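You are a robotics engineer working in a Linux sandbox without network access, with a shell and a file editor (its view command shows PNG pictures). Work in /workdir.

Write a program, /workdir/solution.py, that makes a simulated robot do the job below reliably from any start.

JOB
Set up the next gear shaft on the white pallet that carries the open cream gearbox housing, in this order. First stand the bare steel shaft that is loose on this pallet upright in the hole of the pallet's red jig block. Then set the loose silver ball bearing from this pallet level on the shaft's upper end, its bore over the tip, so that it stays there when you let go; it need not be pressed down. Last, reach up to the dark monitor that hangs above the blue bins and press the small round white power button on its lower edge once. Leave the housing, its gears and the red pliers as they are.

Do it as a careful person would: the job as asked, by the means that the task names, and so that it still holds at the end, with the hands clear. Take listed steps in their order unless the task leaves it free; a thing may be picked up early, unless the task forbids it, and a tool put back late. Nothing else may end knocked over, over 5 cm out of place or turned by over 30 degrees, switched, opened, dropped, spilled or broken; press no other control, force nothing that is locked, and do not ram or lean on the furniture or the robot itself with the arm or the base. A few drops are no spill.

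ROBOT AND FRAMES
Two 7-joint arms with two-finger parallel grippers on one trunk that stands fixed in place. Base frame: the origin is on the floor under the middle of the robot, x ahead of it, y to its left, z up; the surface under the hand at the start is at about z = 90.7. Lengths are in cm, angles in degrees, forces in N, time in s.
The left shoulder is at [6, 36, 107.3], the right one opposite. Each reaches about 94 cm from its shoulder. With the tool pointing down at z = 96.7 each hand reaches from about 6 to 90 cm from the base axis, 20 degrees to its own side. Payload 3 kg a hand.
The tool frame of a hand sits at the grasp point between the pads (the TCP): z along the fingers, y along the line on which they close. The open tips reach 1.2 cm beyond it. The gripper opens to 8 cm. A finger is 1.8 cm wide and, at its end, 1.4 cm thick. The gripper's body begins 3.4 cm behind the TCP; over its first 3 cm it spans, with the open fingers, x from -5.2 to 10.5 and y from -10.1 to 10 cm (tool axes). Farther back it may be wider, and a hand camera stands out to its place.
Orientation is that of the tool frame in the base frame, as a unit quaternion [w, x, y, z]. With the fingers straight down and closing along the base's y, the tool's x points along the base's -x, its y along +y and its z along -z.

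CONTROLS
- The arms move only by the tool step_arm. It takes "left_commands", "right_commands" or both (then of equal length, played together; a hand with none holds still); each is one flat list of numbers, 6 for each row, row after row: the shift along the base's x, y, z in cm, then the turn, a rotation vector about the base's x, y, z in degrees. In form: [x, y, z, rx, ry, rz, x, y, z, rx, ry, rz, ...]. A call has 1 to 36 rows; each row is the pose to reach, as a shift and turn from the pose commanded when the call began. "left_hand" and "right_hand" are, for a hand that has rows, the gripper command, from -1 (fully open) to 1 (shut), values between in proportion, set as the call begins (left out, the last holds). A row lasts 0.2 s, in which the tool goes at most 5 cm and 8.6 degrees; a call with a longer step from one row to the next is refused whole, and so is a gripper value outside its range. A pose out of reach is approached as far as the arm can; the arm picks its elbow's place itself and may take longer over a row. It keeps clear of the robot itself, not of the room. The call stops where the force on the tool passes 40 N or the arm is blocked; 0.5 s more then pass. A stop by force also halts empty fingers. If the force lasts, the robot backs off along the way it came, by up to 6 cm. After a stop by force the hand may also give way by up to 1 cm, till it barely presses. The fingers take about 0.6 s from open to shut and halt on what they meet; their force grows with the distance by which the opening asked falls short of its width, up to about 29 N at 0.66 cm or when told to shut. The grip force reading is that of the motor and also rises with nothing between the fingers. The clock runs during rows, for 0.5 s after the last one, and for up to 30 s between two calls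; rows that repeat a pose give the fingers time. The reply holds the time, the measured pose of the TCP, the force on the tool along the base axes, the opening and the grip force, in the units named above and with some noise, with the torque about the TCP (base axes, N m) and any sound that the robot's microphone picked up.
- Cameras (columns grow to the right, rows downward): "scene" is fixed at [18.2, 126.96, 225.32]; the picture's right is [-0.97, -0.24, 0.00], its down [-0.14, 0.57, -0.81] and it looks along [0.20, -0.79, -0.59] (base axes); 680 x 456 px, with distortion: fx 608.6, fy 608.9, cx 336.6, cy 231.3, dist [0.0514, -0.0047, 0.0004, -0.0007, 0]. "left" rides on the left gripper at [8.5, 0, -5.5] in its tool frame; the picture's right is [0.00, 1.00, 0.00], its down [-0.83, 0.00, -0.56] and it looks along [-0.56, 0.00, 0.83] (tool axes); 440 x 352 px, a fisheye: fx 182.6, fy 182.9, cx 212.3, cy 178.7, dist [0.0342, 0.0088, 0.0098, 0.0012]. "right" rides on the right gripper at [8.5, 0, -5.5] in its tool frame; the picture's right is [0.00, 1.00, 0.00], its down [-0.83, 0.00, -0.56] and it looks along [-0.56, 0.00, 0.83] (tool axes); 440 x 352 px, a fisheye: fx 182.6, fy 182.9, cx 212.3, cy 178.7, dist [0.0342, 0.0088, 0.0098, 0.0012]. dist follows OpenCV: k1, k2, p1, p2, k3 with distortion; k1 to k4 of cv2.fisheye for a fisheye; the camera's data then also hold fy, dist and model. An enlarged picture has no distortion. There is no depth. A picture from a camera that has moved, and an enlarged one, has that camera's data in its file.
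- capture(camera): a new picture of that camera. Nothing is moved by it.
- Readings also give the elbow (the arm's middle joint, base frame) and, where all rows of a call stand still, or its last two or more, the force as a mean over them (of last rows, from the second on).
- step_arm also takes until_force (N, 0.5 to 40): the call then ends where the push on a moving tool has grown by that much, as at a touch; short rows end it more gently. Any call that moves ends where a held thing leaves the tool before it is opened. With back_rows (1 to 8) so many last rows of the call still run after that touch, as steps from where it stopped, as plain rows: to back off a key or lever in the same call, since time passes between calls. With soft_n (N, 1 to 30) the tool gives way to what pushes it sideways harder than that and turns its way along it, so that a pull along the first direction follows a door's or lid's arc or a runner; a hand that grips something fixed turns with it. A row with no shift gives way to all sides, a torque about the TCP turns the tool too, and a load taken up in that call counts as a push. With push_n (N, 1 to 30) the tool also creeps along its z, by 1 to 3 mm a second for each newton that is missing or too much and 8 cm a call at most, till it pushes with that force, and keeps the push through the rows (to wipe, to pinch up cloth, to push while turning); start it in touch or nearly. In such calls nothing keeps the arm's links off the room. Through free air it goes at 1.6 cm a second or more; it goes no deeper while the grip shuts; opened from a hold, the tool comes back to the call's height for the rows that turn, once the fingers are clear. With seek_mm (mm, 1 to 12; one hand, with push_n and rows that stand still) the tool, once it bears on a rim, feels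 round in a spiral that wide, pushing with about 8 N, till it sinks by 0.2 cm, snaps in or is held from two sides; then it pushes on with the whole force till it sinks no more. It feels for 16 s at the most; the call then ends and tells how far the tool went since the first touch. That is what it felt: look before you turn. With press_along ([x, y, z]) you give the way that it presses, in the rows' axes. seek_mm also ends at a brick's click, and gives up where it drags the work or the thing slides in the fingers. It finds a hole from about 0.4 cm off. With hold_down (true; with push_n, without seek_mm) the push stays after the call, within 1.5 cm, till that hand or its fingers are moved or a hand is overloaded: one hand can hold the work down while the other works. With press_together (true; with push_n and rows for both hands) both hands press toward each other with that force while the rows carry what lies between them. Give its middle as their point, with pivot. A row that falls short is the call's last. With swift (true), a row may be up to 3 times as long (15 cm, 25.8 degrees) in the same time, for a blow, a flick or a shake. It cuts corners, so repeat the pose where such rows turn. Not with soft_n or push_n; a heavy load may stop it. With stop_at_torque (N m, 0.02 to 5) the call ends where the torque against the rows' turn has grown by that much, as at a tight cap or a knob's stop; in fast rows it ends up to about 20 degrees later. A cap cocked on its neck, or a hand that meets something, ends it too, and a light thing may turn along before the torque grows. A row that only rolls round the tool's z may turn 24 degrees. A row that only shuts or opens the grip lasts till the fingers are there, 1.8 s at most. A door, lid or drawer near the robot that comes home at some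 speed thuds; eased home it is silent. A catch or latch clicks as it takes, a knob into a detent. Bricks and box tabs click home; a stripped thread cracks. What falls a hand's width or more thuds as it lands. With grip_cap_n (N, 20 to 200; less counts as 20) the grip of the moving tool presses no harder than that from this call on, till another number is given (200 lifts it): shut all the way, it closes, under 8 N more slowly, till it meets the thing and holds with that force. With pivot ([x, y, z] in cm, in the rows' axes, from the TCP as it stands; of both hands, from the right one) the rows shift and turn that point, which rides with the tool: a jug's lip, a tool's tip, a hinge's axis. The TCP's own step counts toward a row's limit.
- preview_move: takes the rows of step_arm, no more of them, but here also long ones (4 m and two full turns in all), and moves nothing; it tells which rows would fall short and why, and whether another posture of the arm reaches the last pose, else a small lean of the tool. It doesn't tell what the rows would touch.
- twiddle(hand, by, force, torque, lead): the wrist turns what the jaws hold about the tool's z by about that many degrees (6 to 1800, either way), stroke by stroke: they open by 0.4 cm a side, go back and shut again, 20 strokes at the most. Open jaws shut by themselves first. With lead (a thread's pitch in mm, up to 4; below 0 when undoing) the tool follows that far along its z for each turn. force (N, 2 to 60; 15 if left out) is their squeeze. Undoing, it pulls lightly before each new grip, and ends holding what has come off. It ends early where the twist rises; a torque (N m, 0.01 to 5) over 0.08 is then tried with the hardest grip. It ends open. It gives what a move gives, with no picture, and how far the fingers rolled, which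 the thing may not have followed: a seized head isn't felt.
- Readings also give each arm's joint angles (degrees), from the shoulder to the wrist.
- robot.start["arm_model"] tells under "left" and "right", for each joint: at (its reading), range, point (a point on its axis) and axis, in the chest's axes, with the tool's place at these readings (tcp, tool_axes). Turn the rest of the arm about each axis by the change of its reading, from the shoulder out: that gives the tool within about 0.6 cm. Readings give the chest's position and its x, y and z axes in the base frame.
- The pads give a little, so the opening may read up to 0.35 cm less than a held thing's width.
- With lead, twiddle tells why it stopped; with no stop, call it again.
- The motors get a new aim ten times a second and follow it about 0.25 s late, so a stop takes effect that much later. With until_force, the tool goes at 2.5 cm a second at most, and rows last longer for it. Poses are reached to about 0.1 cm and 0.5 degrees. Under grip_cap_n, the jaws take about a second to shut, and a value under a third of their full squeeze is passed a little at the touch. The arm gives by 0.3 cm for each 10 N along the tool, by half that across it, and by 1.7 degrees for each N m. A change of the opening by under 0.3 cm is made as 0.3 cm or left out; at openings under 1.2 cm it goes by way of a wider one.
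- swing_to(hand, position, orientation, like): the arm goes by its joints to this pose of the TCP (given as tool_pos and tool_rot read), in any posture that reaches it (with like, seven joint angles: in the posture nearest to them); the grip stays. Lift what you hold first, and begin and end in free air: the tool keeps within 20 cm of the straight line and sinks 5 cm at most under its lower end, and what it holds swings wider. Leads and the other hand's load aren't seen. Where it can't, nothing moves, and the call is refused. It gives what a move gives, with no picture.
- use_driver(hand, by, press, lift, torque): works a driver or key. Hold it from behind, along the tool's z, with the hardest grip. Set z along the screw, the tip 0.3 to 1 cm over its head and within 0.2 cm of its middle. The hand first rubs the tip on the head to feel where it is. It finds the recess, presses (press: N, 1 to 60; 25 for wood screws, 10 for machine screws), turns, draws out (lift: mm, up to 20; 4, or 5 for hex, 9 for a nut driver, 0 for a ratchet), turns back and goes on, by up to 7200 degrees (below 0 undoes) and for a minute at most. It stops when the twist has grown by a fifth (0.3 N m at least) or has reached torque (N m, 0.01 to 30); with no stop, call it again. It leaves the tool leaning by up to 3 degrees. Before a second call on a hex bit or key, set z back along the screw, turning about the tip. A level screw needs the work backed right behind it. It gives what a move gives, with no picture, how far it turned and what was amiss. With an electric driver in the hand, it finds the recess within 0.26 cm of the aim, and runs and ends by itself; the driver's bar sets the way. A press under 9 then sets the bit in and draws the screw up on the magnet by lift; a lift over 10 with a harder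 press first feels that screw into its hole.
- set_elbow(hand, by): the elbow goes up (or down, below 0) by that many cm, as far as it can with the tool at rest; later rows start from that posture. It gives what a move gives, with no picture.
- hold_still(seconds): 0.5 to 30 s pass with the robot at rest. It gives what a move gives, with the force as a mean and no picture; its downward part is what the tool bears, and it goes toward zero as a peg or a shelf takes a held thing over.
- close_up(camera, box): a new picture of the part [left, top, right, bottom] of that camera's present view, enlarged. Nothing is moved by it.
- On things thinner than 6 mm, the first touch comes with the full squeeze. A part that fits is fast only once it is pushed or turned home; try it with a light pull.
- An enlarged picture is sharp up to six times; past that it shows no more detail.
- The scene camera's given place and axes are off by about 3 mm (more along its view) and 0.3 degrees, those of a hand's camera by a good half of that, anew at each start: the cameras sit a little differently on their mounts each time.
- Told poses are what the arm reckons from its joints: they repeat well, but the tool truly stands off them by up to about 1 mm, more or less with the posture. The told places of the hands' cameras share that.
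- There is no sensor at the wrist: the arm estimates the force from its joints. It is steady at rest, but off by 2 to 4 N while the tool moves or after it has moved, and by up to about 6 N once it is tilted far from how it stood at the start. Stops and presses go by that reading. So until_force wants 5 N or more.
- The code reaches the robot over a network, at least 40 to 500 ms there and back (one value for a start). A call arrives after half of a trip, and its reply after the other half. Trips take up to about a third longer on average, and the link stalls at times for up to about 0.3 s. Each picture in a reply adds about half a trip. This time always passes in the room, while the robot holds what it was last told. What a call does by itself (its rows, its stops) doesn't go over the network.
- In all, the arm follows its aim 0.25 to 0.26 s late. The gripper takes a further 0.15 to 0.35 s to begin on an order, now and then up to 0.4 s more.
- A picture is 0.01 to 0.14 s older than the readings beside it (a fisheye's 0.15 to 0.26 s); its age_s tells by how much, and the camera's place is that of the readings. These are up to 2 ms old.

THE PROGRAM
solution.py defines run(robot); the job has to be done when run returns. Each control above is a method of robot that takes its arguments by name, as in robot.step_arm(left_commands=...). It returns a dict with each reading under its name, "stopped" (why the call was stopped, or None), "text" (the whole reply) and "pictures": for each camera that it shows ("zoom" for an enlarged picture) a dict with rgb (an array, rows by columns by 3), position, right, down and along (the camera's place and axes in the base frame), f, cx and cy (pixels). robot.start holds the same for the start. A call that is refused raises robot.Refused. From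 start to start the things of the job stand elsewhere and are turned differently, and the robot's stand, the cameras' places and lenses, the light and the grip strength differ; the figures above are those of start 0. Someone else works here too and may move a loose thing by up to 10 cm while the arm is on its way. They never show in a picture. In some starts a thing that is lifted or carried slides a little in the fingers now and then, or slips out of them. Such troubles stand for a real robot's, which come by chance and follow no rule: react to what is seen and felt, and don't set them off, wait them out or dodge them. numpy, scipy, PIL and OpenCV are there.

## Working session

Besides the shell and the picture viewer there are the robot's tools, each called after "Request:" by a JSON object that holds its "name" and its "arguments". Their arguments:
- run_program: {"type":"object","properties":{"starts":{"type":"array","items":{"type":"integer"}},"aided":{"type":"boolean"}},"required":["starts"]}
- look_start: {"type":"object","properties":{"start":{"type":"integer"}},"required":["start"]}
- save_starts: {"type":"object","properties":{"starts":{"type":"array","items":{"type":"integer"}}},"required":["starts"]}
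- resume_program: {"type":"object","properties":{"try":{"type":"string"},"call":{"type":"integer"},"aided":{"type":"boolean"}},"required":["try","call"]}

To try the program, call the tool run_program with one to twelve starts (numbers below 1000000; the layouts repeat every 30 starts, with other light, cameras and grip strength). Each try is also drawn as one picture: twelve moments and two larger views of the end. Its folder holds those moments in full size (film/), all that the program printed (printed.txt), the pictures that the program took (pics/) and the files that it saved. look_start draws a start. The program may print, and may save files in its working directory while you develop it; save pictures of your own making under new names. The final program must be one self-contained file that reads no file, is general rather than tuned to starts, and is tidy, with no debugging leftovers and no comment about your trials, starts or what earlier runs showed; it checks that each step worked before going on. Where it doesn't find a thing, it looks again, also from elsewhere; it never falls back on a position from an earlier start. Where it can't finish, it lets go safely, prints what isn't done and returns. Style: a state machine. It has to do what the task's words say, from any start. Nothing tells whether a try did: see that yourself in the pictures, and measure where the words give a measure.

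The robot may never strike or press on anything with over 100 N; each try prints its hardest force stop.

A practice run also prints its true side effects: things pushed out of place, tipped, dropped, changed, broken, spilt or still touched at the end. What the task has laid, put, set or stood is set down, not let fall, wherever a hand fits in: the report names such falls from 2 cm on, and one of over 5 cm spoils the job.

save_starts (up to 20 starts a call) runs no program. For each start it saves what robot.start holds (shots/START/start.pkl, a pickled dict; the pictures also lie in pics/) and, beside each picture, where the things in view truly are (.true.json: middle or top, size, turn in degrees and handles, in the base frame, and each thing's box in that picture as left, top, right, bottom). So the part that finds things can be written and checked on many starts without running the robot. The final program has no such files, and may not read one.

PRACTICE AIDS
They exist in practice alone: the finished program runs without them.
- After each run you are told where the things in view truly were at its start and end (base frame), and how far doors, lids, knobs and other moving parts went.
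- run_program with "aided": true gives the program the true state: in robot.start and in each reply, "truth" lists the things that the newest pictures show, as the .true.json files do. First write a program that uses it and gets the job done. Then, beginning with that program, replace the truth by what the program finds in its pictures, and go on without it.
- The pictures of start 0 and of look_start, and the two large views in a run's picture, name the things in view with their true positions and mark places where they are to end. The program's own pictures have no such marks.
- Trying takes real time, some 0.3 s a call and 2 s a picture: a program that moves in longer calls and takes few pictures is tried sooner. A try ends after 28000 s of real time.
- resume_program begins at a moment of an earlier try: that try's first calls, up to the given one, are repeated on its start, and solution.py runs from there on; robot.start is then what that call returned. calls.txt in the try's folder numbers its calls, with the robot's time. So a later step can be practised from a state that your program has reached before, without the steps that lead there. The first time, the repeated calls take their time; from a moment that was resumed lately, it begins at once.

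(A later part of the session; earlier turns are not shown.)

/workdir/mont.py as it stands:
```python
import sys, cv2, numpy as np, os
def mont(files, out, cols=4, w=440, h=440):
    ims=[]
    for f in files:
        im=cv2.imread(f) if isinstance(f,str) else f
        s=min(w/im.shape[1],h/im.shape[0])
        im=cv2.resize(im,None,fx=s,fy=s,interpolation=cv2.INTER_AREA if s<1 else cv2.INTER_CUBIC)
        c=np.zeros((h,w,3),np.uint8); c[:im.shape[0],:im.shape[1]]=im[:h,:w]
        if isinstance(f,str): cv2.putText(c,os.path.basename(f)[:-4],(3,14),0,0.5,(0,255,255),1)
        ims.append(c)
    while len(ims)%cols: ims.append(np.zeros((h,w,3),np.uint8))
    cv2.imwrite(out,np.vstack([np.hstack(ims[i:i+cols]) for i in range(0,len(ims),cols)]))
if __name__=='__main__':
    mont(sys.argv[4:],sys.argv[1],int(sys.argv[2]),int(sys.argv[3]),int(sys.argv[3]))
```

View /workdir/view/a.png

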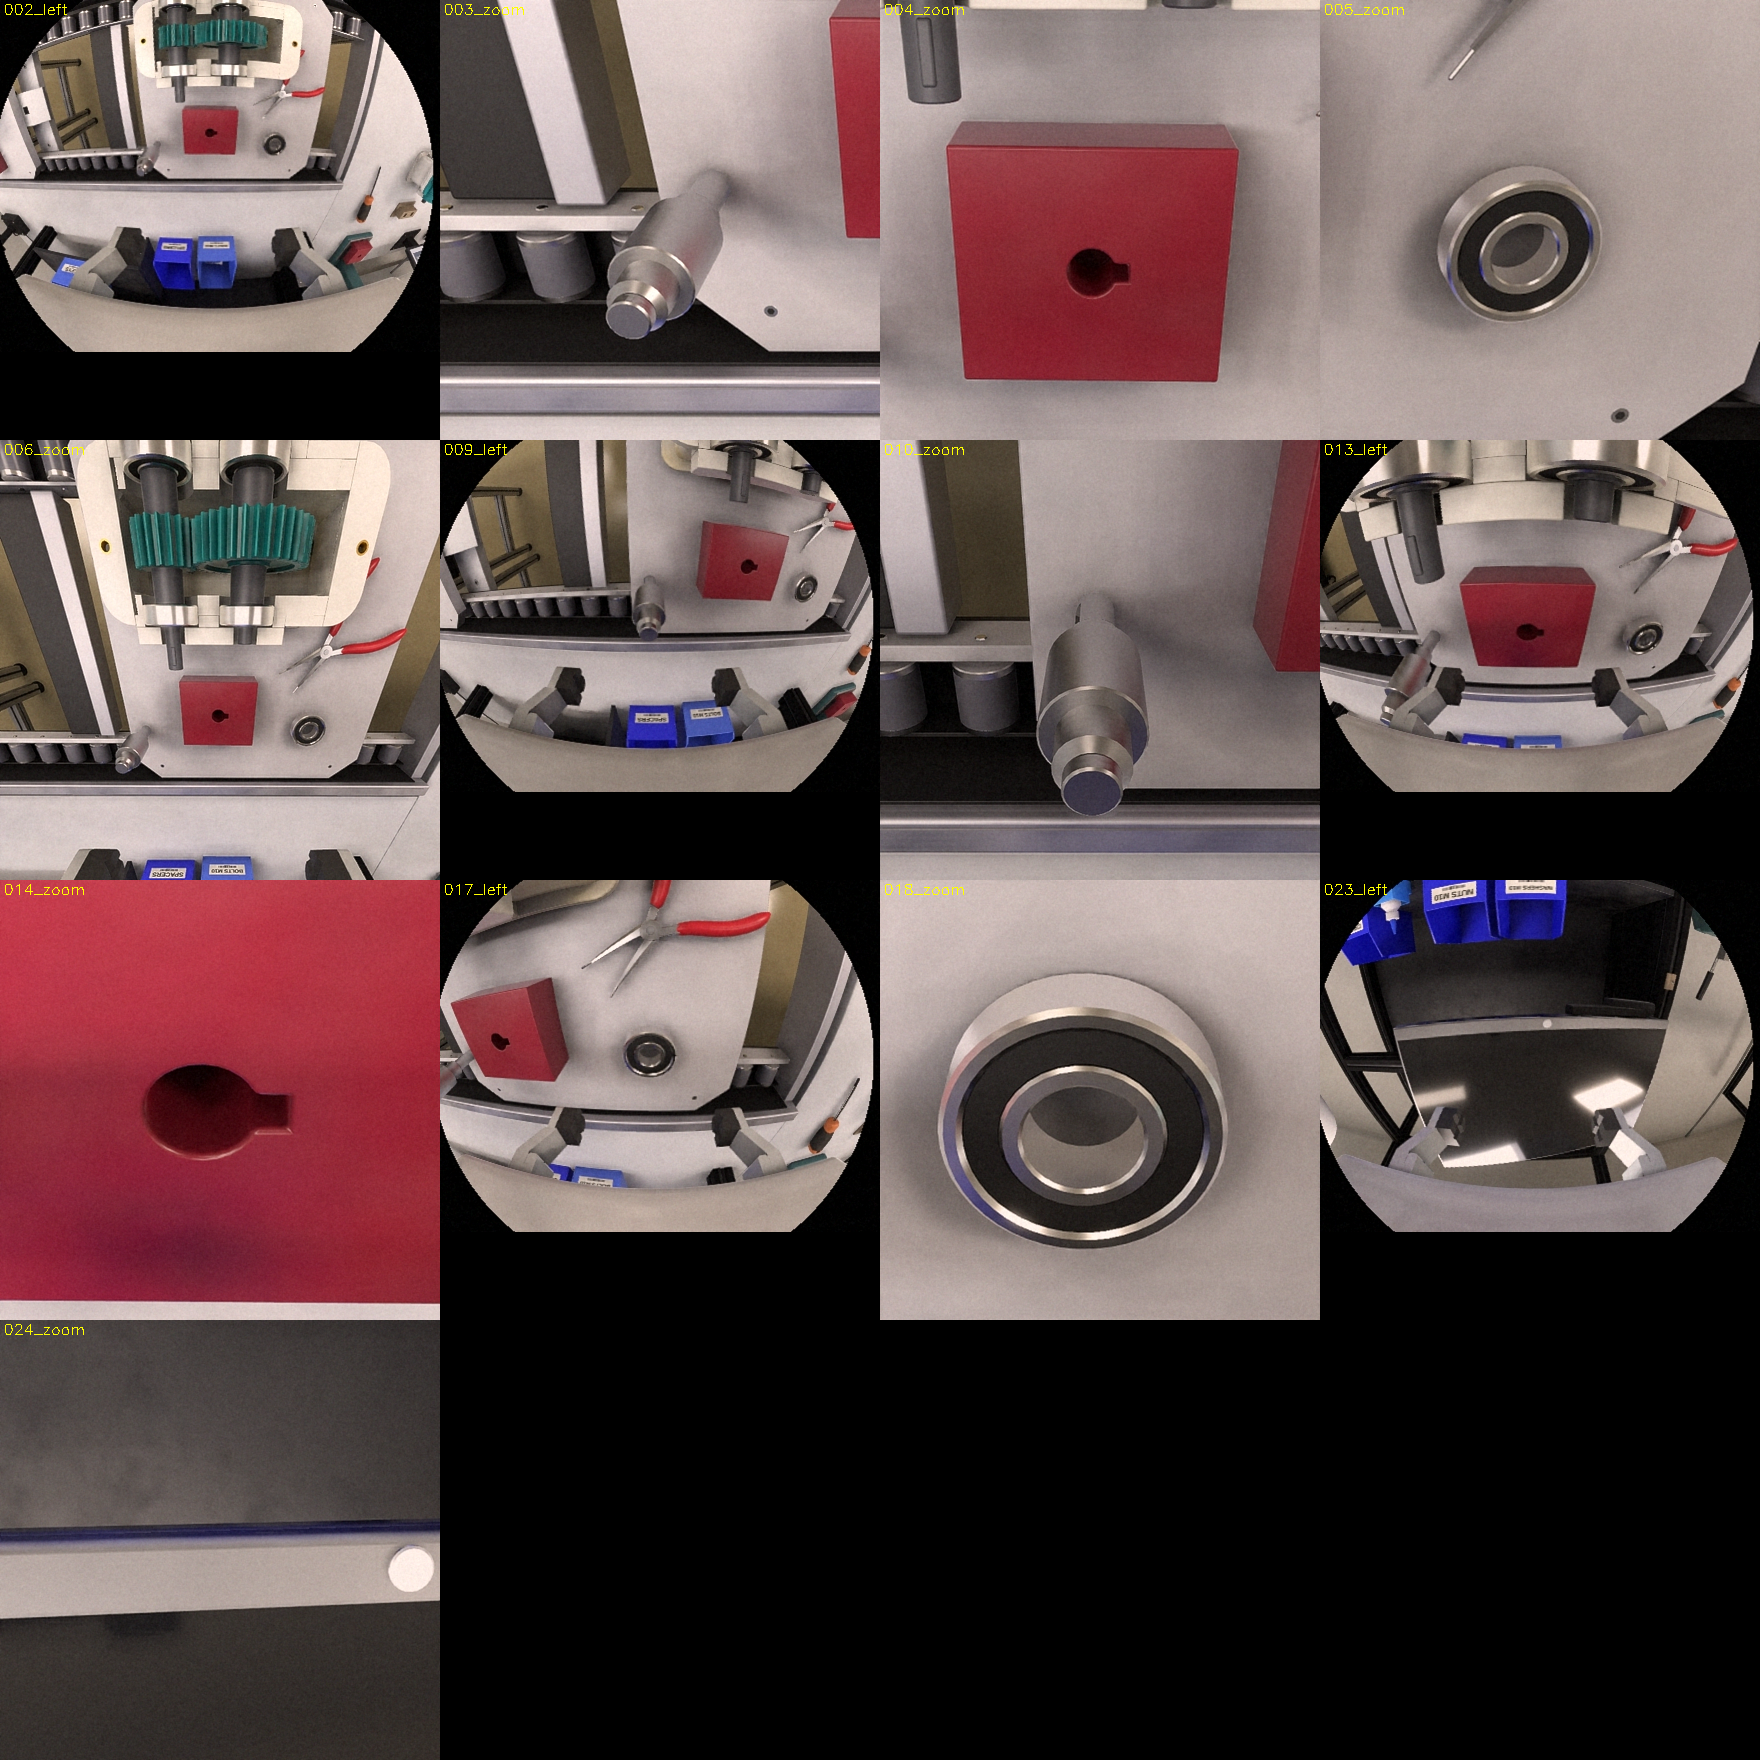

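```bash
cd /workdir; cat > explore_head.py <<'EOF'
import numpy as np, json
from scipy.spatial.transform import Rotation as Rot

def quat_R(q): return Rot.from_quat([q[1],q[2],q[3],q[0]]).as_matrix()
DOWN = np.diag([-1.,1,-1])
def Rz(a): return Rot.from_euler('z', a, degrees=True).as_matrix()
def Ry(a): return Rot.from_euler('y', a, degrees=True).as_matrix()
def Rx(a): return Rot.from_euler('x', a, degrees=True).as_matrix()

class X:
    def __init__(s, robot):
        s.robot = robot; s.cur = dict(robot.start)
        s.T = {t['name']: t for t in robot.start.get('truth', [])}
        s.cam = {}
        for h in ('left', 'right'):
            pic = robot.start['pictures'].get(h)
            if pic: s.lens = pic
    def pose(s, hand): return np.array(s.cur[hand+'_tool_pos']), quat_R(s.cur[hand+'_tool_rot'])
    def move(s, hand, p, R=None, step=4, hold=0, **kw):
        p0, R0 = s.pose(hand)
        if R is None: R = R0
        d = np.array(p)-p0; rv = Rot.from_matrix(R@R0.T).as_rotvec(degrees=True)
        n = int(max(1, np.ceil(np.linalg.norm(d)/step), np.ceil(np.linalg.norm(rv)/7)))
        rows = []
        for i in list(range(1, n+1))+[n]*hold: rows += list(d*i/n)+list(rv*i/n)
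        r = s.robot.step_arm(**{hand+'_commands': [float(x) for x in rows]}, **kw)
        s.note(r, hand)
        return r
    def note(s, r, hand):
        s.cur.update(r)
        for t in r.get('truth', []): s.T[t['name']] = t
        print(r['clock'], hand, r[hand+'_tool_pos'], r[hand+'_tool_rot'], 'F', r[hand+'_contact_force'], 'M', r[hand+'_moment'], 'open', r[hand+'_opening'], r[hand+'_gripper_force'], r[hand+'_joint angles'], r['stopped'], [l for l in r['text'].split('\n') if not l.startswith(('left', 'right', 'chest', 'clock'))])
    def zoom(s, hand, P, half):
        p, R = s.pose(hand)
        c = p+R@[8.5,0,-5.5]; v = R.T@(np.array(P)-c)
        x, y, z = v@[0,1,0], v@[-0.8266,0,-0.5629], v@[-0.5629,0,0.8266]
        th = np.arctan2(np.hypot(x, y), z); f = s.lens['f']; th = th*(1+0.0342*th**2)
        u = s.lens['cx']+f*th*x/np.hypot(x, y); w = s.lens['cy']+f*th*y/np.hypot(x, y)
        z = s.robot.close_up(camera=hand, box=[int(u-half), int(w-half), int(u+half), int(w+half)])
        for t in z.get('truth', []): s.T[t['name']] = t
        print(z['text'], [int(u-half), int(w-half), int(u+half), int(w+half)])
        return z
EOF
cat explore_head.py > solution.py; cat >> solution.py <<'EOF'
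def run(robot):
    x = X(robot); T = x.T
    sh = np.array(T['steel shaft']['centre']); ho = np.array(T["near jig's hole"]['top']); br = np.array(T['ball bearing']['centre'])
    x.move('right', [50, -30, 115], Rz(90)@DOWN)
    for az in (135, 90, 50, 20):
        R = Rz(az)@Ry(-35)@DOWN
        look = np.array([np.cos(np.radians(az)), np.sin(np.radians(az)), 0])
        cam = sh - 22*look + [0,0,(2 if az>40 else 9)]
        x.move('right', cam - R@[8.5,0,-5.5]+[0,0,8], R)
        x.move('right', cam - R@[8.5,0,-5.5], R, hold=2)
        x.zoom('right', sh, 50)
        x.zoom('right', sh+[0,0,-3.5], 22)
        x.zoom('right', sh+[0,0,3.5], 22)
        x.move('right', cam - R@[8.5,0,-5.5]+[0,0,8], R)
EOF
```

```text
(no output)
```

Request:
{"name": "run_program", "arguments": {"starts": [0], "aided": true}}

```text
start 0: the program ran to its end; ended at 25 s after 25 calls; force stops 0; side effects: none; picture: runs/004_start0/film.png
truly, at the start (base frame, cm): steel shaft middle [52.9, -10.8, 97.4], turned -112.0 degrees; near jig's hole top [49.5, -0.2, 92.8], turned 89.0 degrees; ball bearing middle [52.5, 12.6, 92.7], turned -175.0 degrees; mouth of the shaft's upper journal top [52.9, -10.8, 101.9], turned -112.0 degrees; oil bottle cap middle [78.2, -22.2, 130.2], turned -180.0 degrees; oil bottle middle [78.2, -22.2, 126.3], turned -180.0 degrees; green acknowledge button middle [83.4, 31.4, 111.1], slid to -0.0 (shut 0.0, open 0.3); parts bin middle [89.4, -36.0, 129.4], turned -180.0 degrees; parts bin middle [86.9, -11.5, 129.4], turned 180.0 degrees; parts bin middle [89.4, -39.0, 108.9], turned -180.0 degrees; thumb screw middle [56.5, 64.3, 100.8], turned 180.0 degrees; cross screwdriver middle [67.0, 48.0, 93.5], turned -172.0 degrees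; press ram middle [92.5, 56.5, 121.4], slid to -0.0 (shut 0.0, open 6.1); track roller middle [58.6, -34.2, 88.0], turned to 0.0 degrees (shut 0.0, open 360.0); track roller middle [58.6, -38.7, 88.0], turned to 0.0 degrees (shut 0.0, open 360.0); track roller middle [58.6, -29.6, 88.0], turned to 0.0 degrees (shut 0.0, open 360.0)
truly, at the end (base frame, cm): steel shaft middle [52.9, -10.8, 97.4], turned -112.0 degrees; near jig's hole top [49.5, -0.2, 92.8], turned 89.0 degrees; ball bearing middle [52.5, 12.6, 92.7], turned -175.0 degrees; mouth of the shaft's upper journal top [52.9, -10.8, 101.9], turned -112.0 degrees; input shaft middle [34.9, -4.3, 99.8], turned to -0.0 degrees (shut 0.0, open 360.0); small gear assembly middle [34.5, -4.3, 99.8], turned -180.0 degrees; large gear assembly middle [34.5, 2.3, 99.8], turned -180.0 degrees; output shaft middle [34.4, 2.3, 99.8], turned to 0.0 degrees (shut 0.0, open 360.0); gearbox housing middle [34.5, 1.0, 95.9], turned 180.0 degrees; shaft jig middle [49.5, -0.2, 93.8], turned 89.0 degrees; workpiece pallet middle [42.3, 4.2, 90.7], turned 180.0 degrees; track roller middle [26.0, -16.0, 88.0], turned to 0.0 degrees (shut 0.0, open 360.0); track roller middle [26.0, -20.6, 88.0], turned to 0.0 degrees (shut 0.0, open 360.0); track roller middle [58.6, -16.0, 88.0], turned to 0.0 degrees (shut 0.0, open 360.0); track roller middle [58.6, -20.5, 88.0], turned to 0.0 degrees (shut 0.0, open 360.0); green acknowledge button middle [83.4, 31.4, 111.1], slid to -0.0 (shut 0.0, open 0.3)
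truly, parts that move: green acknowledge button slides from 0 (shut) to 3 (open) mm: -0 at the start, -0 to -0 on the way, -0 at the end; press ram slides from 0 (shut) to 61 (open) mm: -0 at the start, -0 to -0 on the way, -0 at the end; track roller turns from 0 (shut) to 360 (open) degrees: 0 at the start, 0 to 0 on the way, 0 at the end; track roller turns from 0 (shut) to 360 (open) degrees: 0 at the start, 0 to 0 on the way, 0 at the end; track roller turns from 0 (shut) to 360 (open) degrees: 0 at the start, 0 to 0 on the way, 0 at the end; track roller turns from 0 (shut) to 360 (open) degrees: 0 at the start, 0 to 0 on the way, 0 at the end; track roller turns from 0 (shut) to 360 (open) degrees: 0 at the start, 0 to 0 on the way, 0 at the end; track roller turns from 0 (shut) to 360 (open) degrees: 0 at the start, 0 to 0 on the way, 0 at the end
2, 178, 262, 278]
8.99 times; it has an f, cx and cy of its own [190, 178, 234, 222]
8.35 times; it has an f, cx and cy of its own [190, 235, 234, 279]
9.4 right [61.34, -19.25, 107.83] [-0.115, 0.881, -0.367, -0.276] F [-1.6, 1.6, -2.2] M [-0.06, -0.01, -0.07] open 7.99 0.1 [15.3, 17.7, -9.2, 94.3, 29.3, 91.8, -134.0] None []
11.4 right [52.84, -22.59, 107.72] [-0.215, 0.674, -0.673, -0.215] F [-0.7, 1.7, -0.5] M [-0.18, -0.03, 0.03] open 7.99 0.1 [15.2, -11.7, -9.6, 134.4, 39.4, 59.8, -105.5] None []
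12.9 right [52.94, -22.69, 99.77] [-0.212, 0.675, -0.674, -0.212] F [-1.7, 1.5, -0.8] M [0.02, -0.13, -0.09] open 7.99 0.2 [16.2, -4.6, -9.6, 138.3, 45.3, 51.6, -114.1] None []
3.91 times; it has an f, cx and cy of its own [162, 178, 262, 278]
8.99 times; it has an f, cx and cy of its own [190, 178, 234, 222]
8.35 times; it has an f, cx and cy of its own [190, 235, 234, 279]
14.8 right [52.89, -22.73, 107.75] [-0.211, 0.675, -0.675, -0.211] F [-1.1, 0.4, 0.0] M [0.0, -0.02, 0.02] open 7.99 0.1 [15.0, -11.7, -9.3, 134.3, 38.7, 59.8, -105.0] None []
16.8 right [45.31, -19.91, 107.77] [0.275, -0.403, 0.864, 0.127] F [1.2, -0.7, 1.1] M [-0.02, 0.16, 0.15] open 7.99 0.0 [15.0, -33.7, 6.1, 159.4, 43.2, 29.1, -62.8] None []
18.4 right [45.24, -19.89, 99.77] [0.27, -0.404, 0.865, 0.128] F [0.3, -0.5, 1.6] M [-0.07, 0.12, 0.28] open 7.99 0.0 [25.9, -22.4, -0.4, 161.9, 59.3, 16.1, -78.9] None []
3.91 times; it has an f, cx and cy of its own [161, 178, 261, 278]
8.99 times; it has an f, cx and cy of its own [189, 178, 233, 222]
8.31 times; it has an f, cx and cy of its own [189, 236, 233, 280]
20.2 right [45.23, -19.91, 107.74] [0.273, -0.404, 0.864, 0.128] F [1.4, -0.1, 0.3] M [-0.09, 0.09, 0.03] open 7.99 0.0 [15.9, -33.9, 5.1, 159.6, 42.4, 29.0, -62.2] None []
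21.8 right [41.77, -14.89, 114.79] [0.297, -0.161, 0.94, 0.05] F [2.0, -0.9, 1.2] M [0.02, 0.29, 0.28] open 7.99 0.2 [-1.2, -50.1, 33.3, 156.9, 33.7, 35.7, -12.0] None []
23.5 right [41.75, -14.84, 106.79] [0.296, -0.168, 0.939, 0.051] F [1.0, -0.4, 4.2] M [-0.04, 0.29, -0.06] open 7.99 0.0 [2.7, -41.2, 37.0, 164.5, 39.2, 19.7, -14.5] None []
4.18 times; it has an f, cx and cy of its own [162, 123, 262, 223]
8.99 times; it has an f, cx and cy of its own [190, 128, 234, 172]
8.99 times; it has an f, cx and cy of its own [189, 177, 233, 221]
25.3 right [41.63, -14.83, 114.79] [0.296, -0.166, 0.939, 0.055] F [1.2, -1.3, 3.4] M [0.04, 0.35, 0.04] open 7.99 0.1 [-0.6, -50.1, 32.6, 157.1, 34.3, 35.8, -12.9] None []
```

```bash
cd /workdir; python3 mont.py view/a.png 3 440 $(ls runs/004_start0/pics/*.png | grep -v -E "000_|scene")
```

```text
(no output)
```

View /workdir/view/a.png

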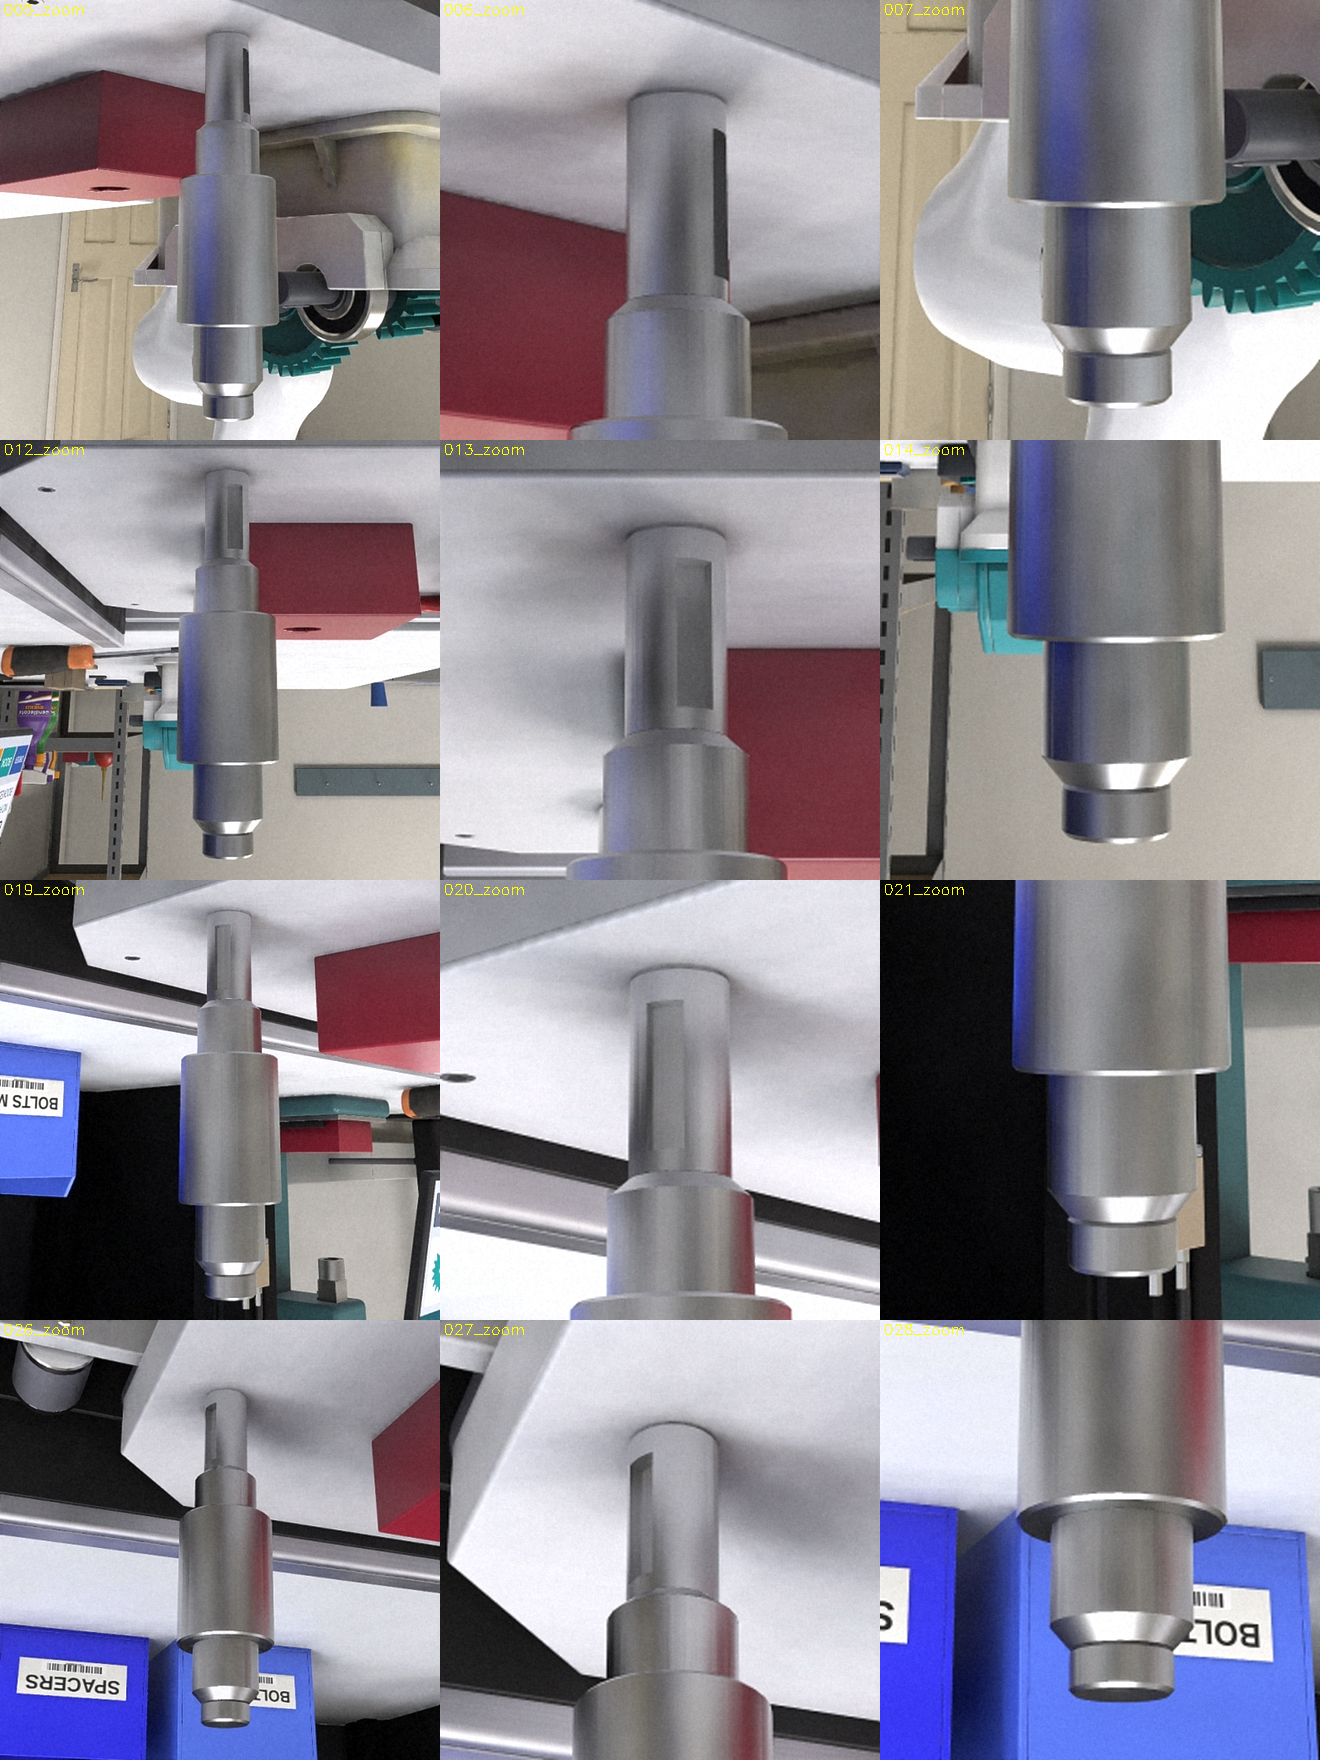

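```bash
cd /workdir; cat > tools.py <<'EOF'
import cv2, json, numpy as np
def load(path):
    path=path[:-4] if path.endswith('.png') else path
    d=json.load(open(path+'.json'))
    for k in ('position','right','down','along','dist'):
        if k in d: d[k]=np.array(d[k],float)
    d['rgb']=cv2.imread(path+'.png')[:,:,::-1].copy()
    return d
def project(pic,P):
    v=np.asarray(P,float)-pic['position']
    x,y,z=v@pic['right'],v@pic['down'],v@pic['along']
    f=pic['f']; fy=pic.get('fy',f)
    if pic.get('model')=='fisheye':
        r=np.hypot(x,y)+1e-12; th=np.arctan2(r,z); k=pic['dist']; t2=th*th
        d=th*(1+t2*(k[0]+t2*(k[1]+t2*(k[2]+t2*k[3]))))
        return np.stack([pic['cx']+f*d*x/r,pic['cy']+fy*d*y/r],-1)
    x=x/z;y=y/z
    if pic.get('model')=='radial':
        k=pic['dist']; r2=x*x+y*y; g=1+k[0]*r2+k[1]*r2*r2+k[4]*r2**3
        x,y=x*g+2*k[2]*x*y+k[3]*(r2+2*x*x), y*g+k[2]*(r2+2*y*y)+2*k[3]*x*y
    return np.stack([pic['cx']+f*x,pic['cy']+fy*y],-1)
def warp(pic,o,ex,ey,nx,ny):
    g=np.asarray(o,float)+np.arange(nx)[None,:,None]*np.asarray(ex)+np.arange(ny)[:,None,None]*np.asarray(ey)
    uv=project(pic,g).astype(np.float32)
    return cv2.remap(pic['rgb'],uv[...,0],uv[...,1],cv2.INTER_CUBIC)
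EOF
python3 -c "
from tools import *
out=[]
for n in ['012','013','014']:
    p=load(f'runs/004_start0/pics/{n}_zoom')
    s=0.01
    im=warp(p,[52.9-2.5,-10.8,103.5],[s,0,0],[0,0,-s],500,1200)[:,:,::-1].copy()
    for z in np.arange(92,103.5,0.5):
        y=int(round((103.5-z)/s)); cv2.line(im,(0,y),(60,y),(0,0,255),1); cv2.putText(im,str(z),(0,y-2),0,0.45,(0,0,255),1)
    for x in range(0,500,50): cv2.line(im,(x,0),(x,1200),(0,255,0),1) if x in (100,150,250,350,400) else None
    out.append(im)
cv2.imwrite('view/a.png',np.hstack(out))
out=[]
for n,c in [('004',[49.5,-0.2,95.7]),('014',[49.5,-0.2,95.7]),('005',[52.5,12.6,93.4]),('018',[52.5,12.6,93.4])]:
    p=load(f'runs/003_start0/pics/{n}_zoom')
    s=0.008
    im=warp(p,np.array(c)+[-350*s,-350*s,0],[0,s,0],[s,0,0],700,700)[:,:,::-1].copy()
    for r in ([0.8] if c[2]>95 else [1.0,2.35]): cv2.circle(im,(350,350),int(r/s),(0,255,0),1)
    out.append(im)
cv2.imwrite('view/b.png',np.vstack([np.hstack(out[:2]),np.hstack(out[2:])]))
"
```

```text
(no output)
```

View /workdir/view/a.png

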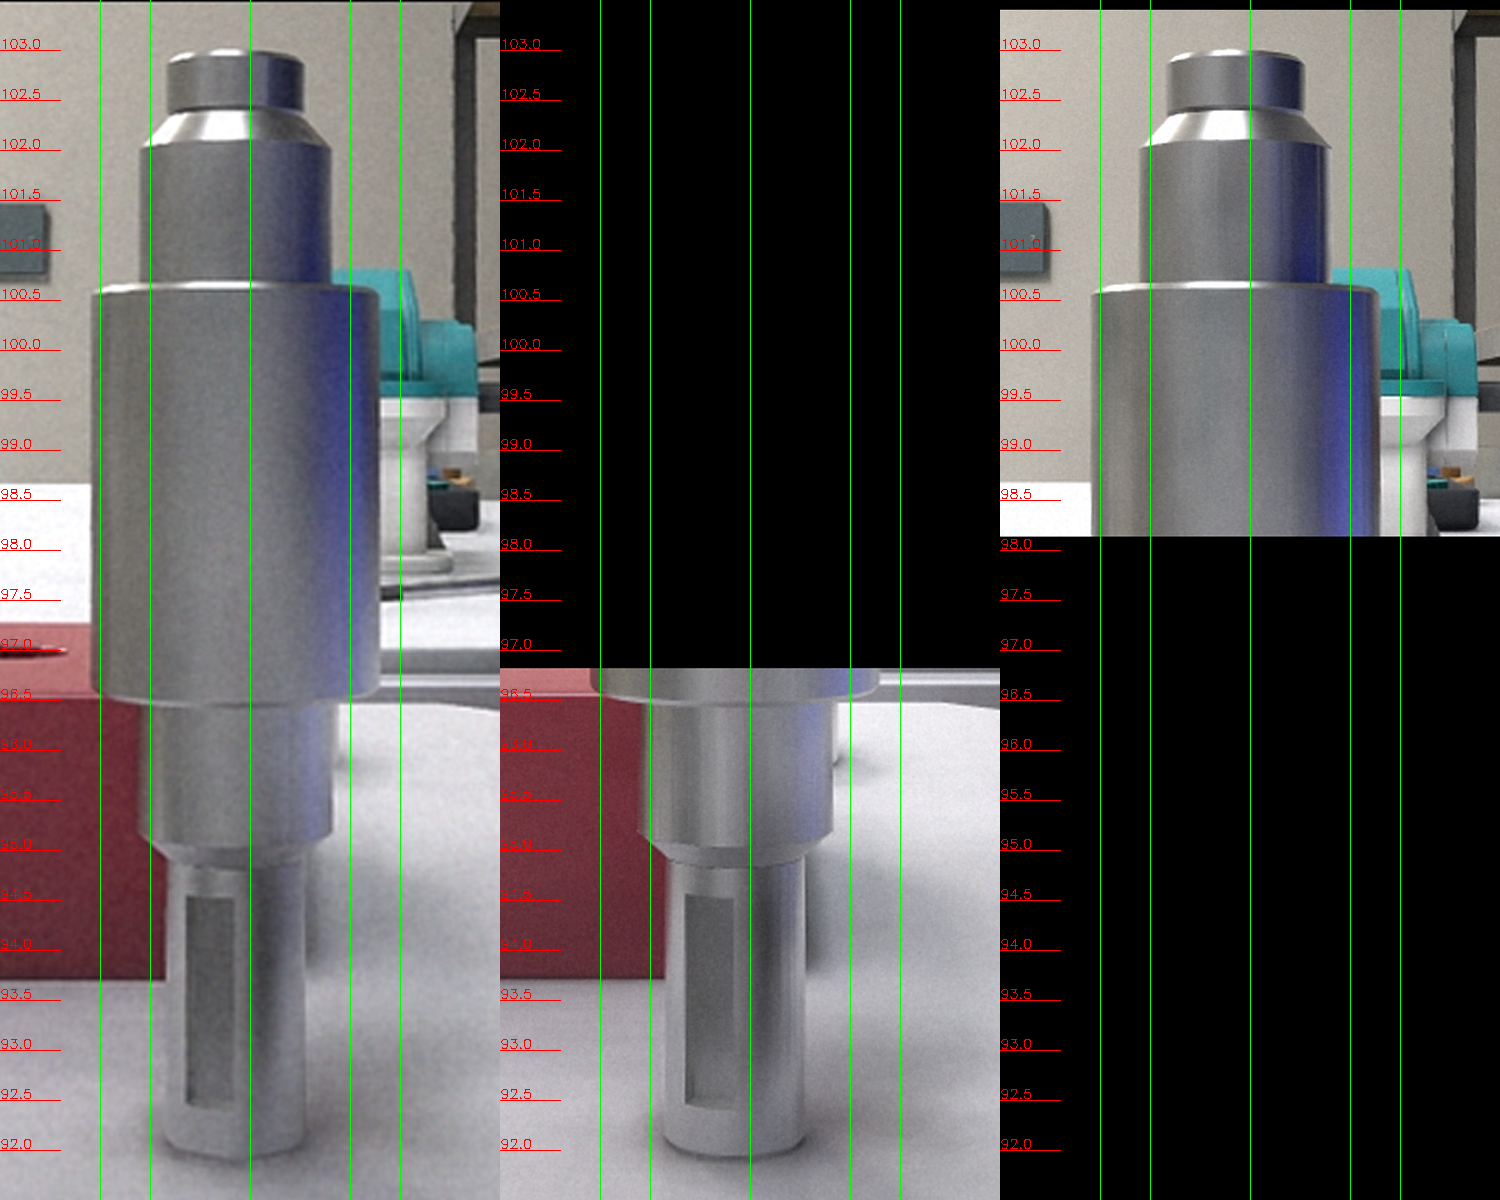

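View /workdir/view/b.png

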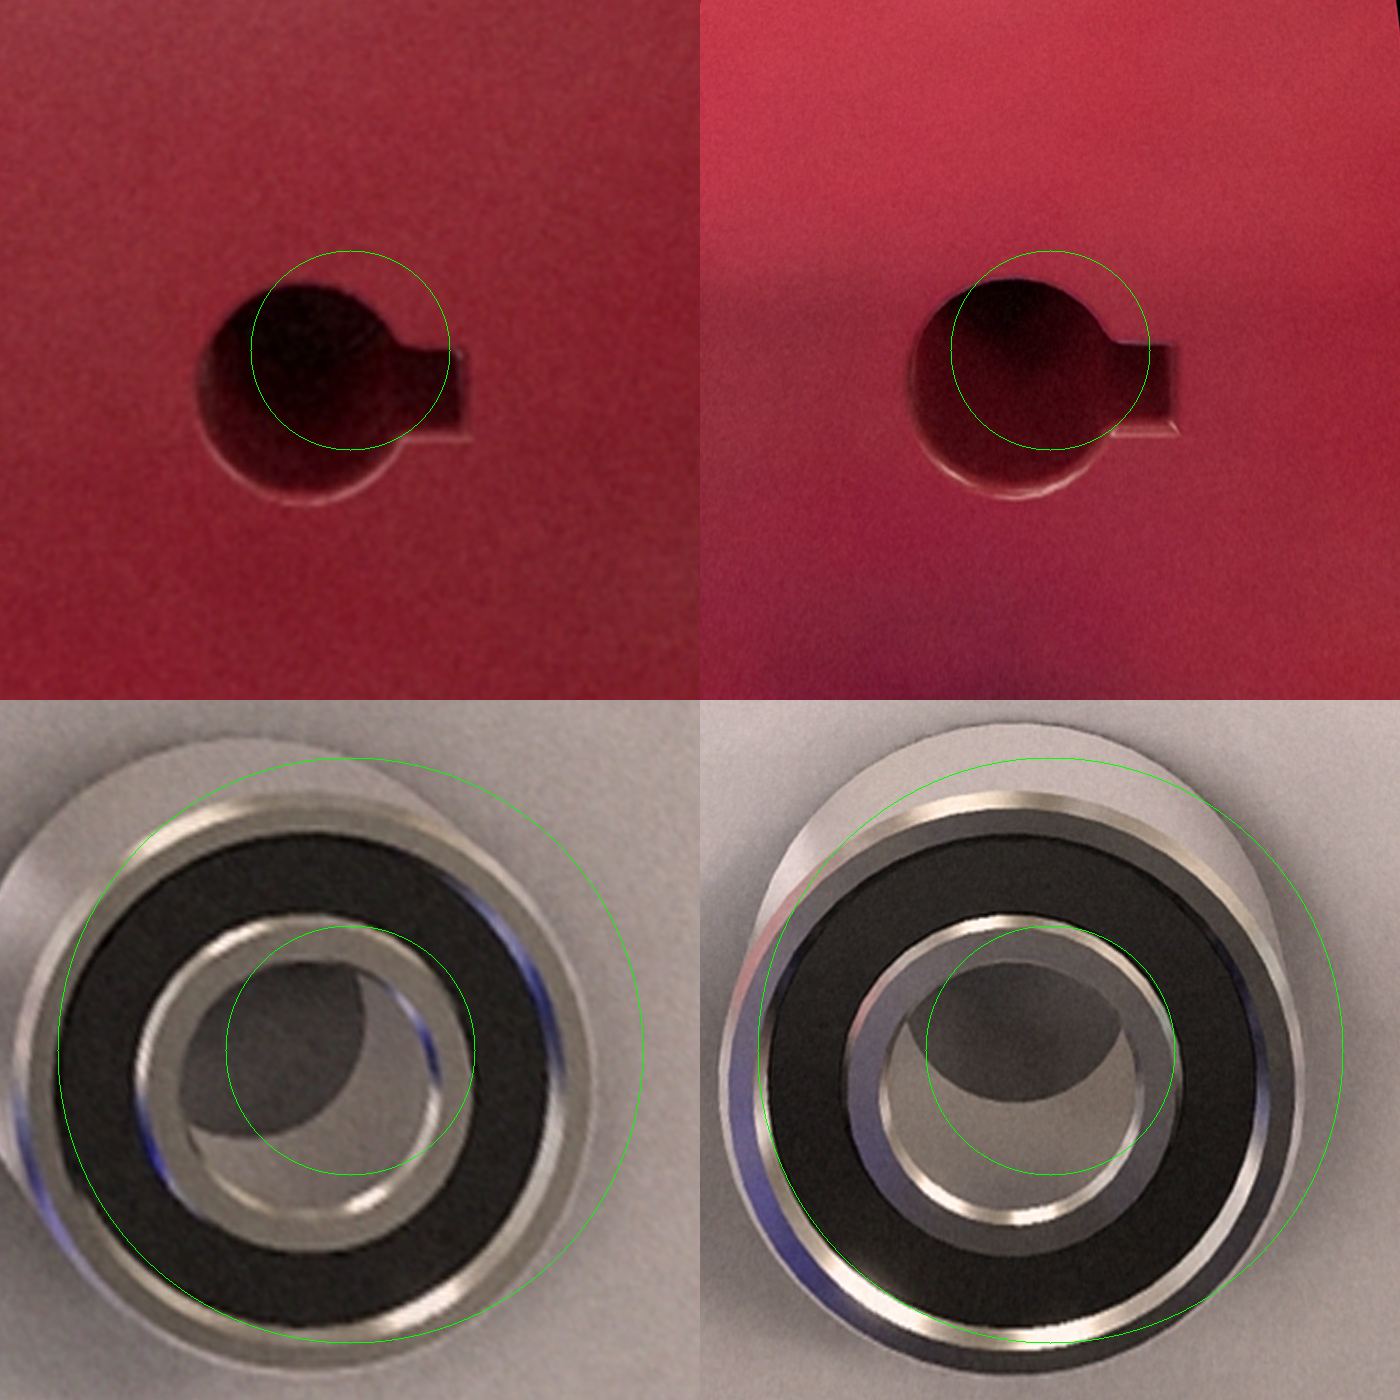

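```bash
cd /workdir
cat > explore_head.py <<'EOF'
import numpy as np, json
from scipy.spatial.transform import Rotation as Rot

def quat_R(q): return Rot.from_quat([q[1],q[2],q[3],q[0]]).as_matrix()
DOWN = np.diag([-1.,1,-1])
def Rz(a): return Rot.from_euler('z', a, degrees=True).as_matrix()
def Ry(a): return Rot.from_euler('y', a, degrees=True).as_matrix()
def Rx(a): return Rot.from_euler('x', a, degrees=True).as_matrix()
def ori(yaw, pitch=0): return Rz(yaw)@Ry(-pitch)@DOWN

class X:
    def __init__(s, robot):
        s.robot = robot; s.cur = dict(robot.start)
        s.T = {t['name']: t for t in robot.start.get('truth', [])}
        s.lens = dict(f=182.6, cx=212.3, cy=178.7)
    def pose(s, hand): return np.array(s.cur[hand+'_tool_pos']), quat_R(s.cur[hand+'_tool_rot'])
    def move(s, hand, p=None, R=None, step=4, hold=0, grip=None, tag='', **kw):
        p0, R0 = s.pose(hand)
        if R is None: R = R0
        if p is None: p = p0
        d = np.array(p)-p0; rv = Rot.from_matrix(R@R0.T).as_rotvec(degrees=True)
        n = int(max(1, np.ceil(np.linalg.norm(d)/step), np.ceil(np.linalg.norm(rv)/7)))
        n = min(n, 36-hold)
        rows = []
        for i in list(range(1, n+1))+[n]*hold: rows += list(d*i/n)+list(rv*i/n)
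        if grip is not None: kw[hand+'_hand'] = grip
        r = s.robot.step_arm(**{hand+'_commands': [float(x) for x in rows]}, **kw)
        s.note(r, hand, tag)
        return r
    def note(s, r, hand, tag=''):
        s.cur.update(r)
        for t in r.get('truth', []): s.T[t['name']] = t
        print(tag, r['clock'], hand, r[hand+'_tool_pos'], r[hand+'_tool_rot'], 'F', r[hand+'_contact_force'], 'M', r[hand+'_moment'], 'open', r[hand+'_opening'], r[hand+'_gripper_force'], r[hand+'_joint angles'], r['stopped'], [l for l in r['text'].split('\n') if not l.startswith(('left_', 'right_', 'chest', 'clock', 'left joints', 'right joints'))])
    def zoom(s, hand, P, half):
        p, R = s.pose(hand)
        c = p+R@[8.5,0,-5.5]; v = R.T@(np.array(P)-c)
        x, y, z = v@[0,1,0], v@[-0.8266,0,-0.5629], v@[-0.5629,0,0.8266]
        th = np.arctan2(np.hypot(x, y), z); f = s.lens['f']; th = th*(1+0.0342*th**2)
        u = s.lens['cx']+f*th*x/np.hypot(x, y); w = s.lens['cy']+f*th*y/np.hypot(x, y)
        z = s.robot.close_up(camera=hand, box=[int(u-half), int(w-half), int(u+half), int(w+half)])
        for t in z.get('truth', []): s.T[t['name']] = t
        s.show()
        return z
    def show(s):
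        print('   TRUTH', [(n, s.T[n].get('centre', s.T[n].get('top')), s.T[n].get('tilt'), s.T[n].get('yaw')) for n in ('steel shaft', "near jig's hole", 'ball bearing') if n in s.T])
EOF
cat explore_head.py > solution.py; cat >> solution.py <<'EOF'
def run(robot):
    x = X(robot); T = x.T
    S = lambda: np.array(T['steel shaft']['centre']); H = lambda: np.array(T["near jig's hole"]['top']); B = lambda: np.array(T['ball bearing']['centre'])
    x.move('right', [50, -25, 118], ori(80))
    R = ori(160)
    x.move('right', [*S()[:2], 108], R)
    x.zoom('right', S(), 60)
    x.move('right', [*S()[:2], 106], R)
    x.move('right', [*S()[:2], 99.8], R, step=2, hold=1)
    x.move('right', hold=4, grip=1, tag='grip')
    x.zoom('right', S(), 60)
    p = x.pose('right')[0]
    x.move('right', p+[0,0,6], R, step=1.5, tag='lift')
    x.zoom('right', x.pose('right')[0]-[0,0,3], 60)
    x.move('right', [*H()[:2], 105.8], R, step=2, hold=1, tag='carry')
    x.zoom('right', x.pose('right')[0]-[0,0,3], 60)
    p = x.pose('right')[0]
    if x.cur['right_opening'] < 2.4 or T['steel shaft']['tilt'] > 3: print('LOST'); robot.capture(camera='scene'); return
    x.move('right', [*(p+H()-S())[:2], 104.2], R, step=1, hold=1, tag='align')
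    p = x.pose('right')[0]
    x.move('right', [*p[:2], 100.2], R, step=0.3, until_force=8, tag='insert')
    x.move('right', hold=3, tag='rest')
    x.zoom('right', x.pose('right')[0]-[0,0,3], 60)
    x.move('right', hold=4, grip=-0.5, tag='open')
    p = x.pose('right')[0]
    x.move('right', p+[0,0,10], R, step=2)
    x.zoom('right', S(), 50)
    x.move('right', [50, -36, 125], ori(80))
    R = ori(-90)
    x.move('left', [*B()[:2], 112], R)
    x.zoom('left', B(), 40)
    x.move('left', [*B()[:2], 108], R, grip=-0.7)
    x.move('left', [*B()[:2], 93.45], R, step=2, hold=1, until_force=10)
    x.move('left', hold=4, grip=1, tag='grip')
    x.zoom('left', B(), 55)
    p = x.pose('left')[0]
    x.move('left', [*p[:2], 106], R, step=2, tag='lift')
    x.zoom('left', x.pose('left')[0], 55)
    x.move('left', [*S()[:2], 106], R, step=2, hold=1, tag='carry')
    x.zoom('left', x.pose('left')[0], 55)
    if x.cur['left_opening'] < 4 or T['ball bearing']['tilt'] > 8: print('LOST'); robot.capture(camera='scene'); return
    p = x.pose('left')[0]
    x.move('left', [*(p+S()-B())[:2], 105.6], R, step=1, hold=1, tag='align')
    p = x.pose('left')[0]
    x.move('left', [*p[:2], 102.4], R, step=0.2, until_force=6, tag='insert')
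    x.move('left', hold=3, tag='rest')
    x.zoom('left', x.pose('left')[0], 55)
    x.move('left', hold=4, grip=-1, tag='open')
    x.zoom('left', x.pose('left')[0], 55)
    p = x.pose('left')[0]
    x.move('left', p+[0,0,10], R, step=2)
    x.zoom('left', p, 40)
    x.move('left', [50, 15, 125], ori(0, 30))
    x.move('left', [55, 0, 146], ori(-12, 90), grip=1)
    r = robot.capture(camera='left'); x.note(r, 'left') if 'left_tool_pos' in r else None
    for t in r['truth']: T[t['name']] = t
    b = T['monitor power button']; P = np.array(b['handles'][0]); a = np.array(b['axis']); a /= np.linalg.norm(a)
    R = ori(np.degrees(np.arctan2(a[1], a[0])), 90+np.degrees(np.arcsin(a[2])))
    x.move('left', P-a*4, R, hold=1)
    x.zoom('left', P, 40)
    x.move('left', P-a*0.6, R, step=0.2, until_force=8, tag='press')
    x.move('left', P-a*5, R, tag='back')
    r = robot.capture(camera='left')
    print([t for t in r['truth'] if 'monitor' in t['name']])
EOF
```

```text
(no output)
```

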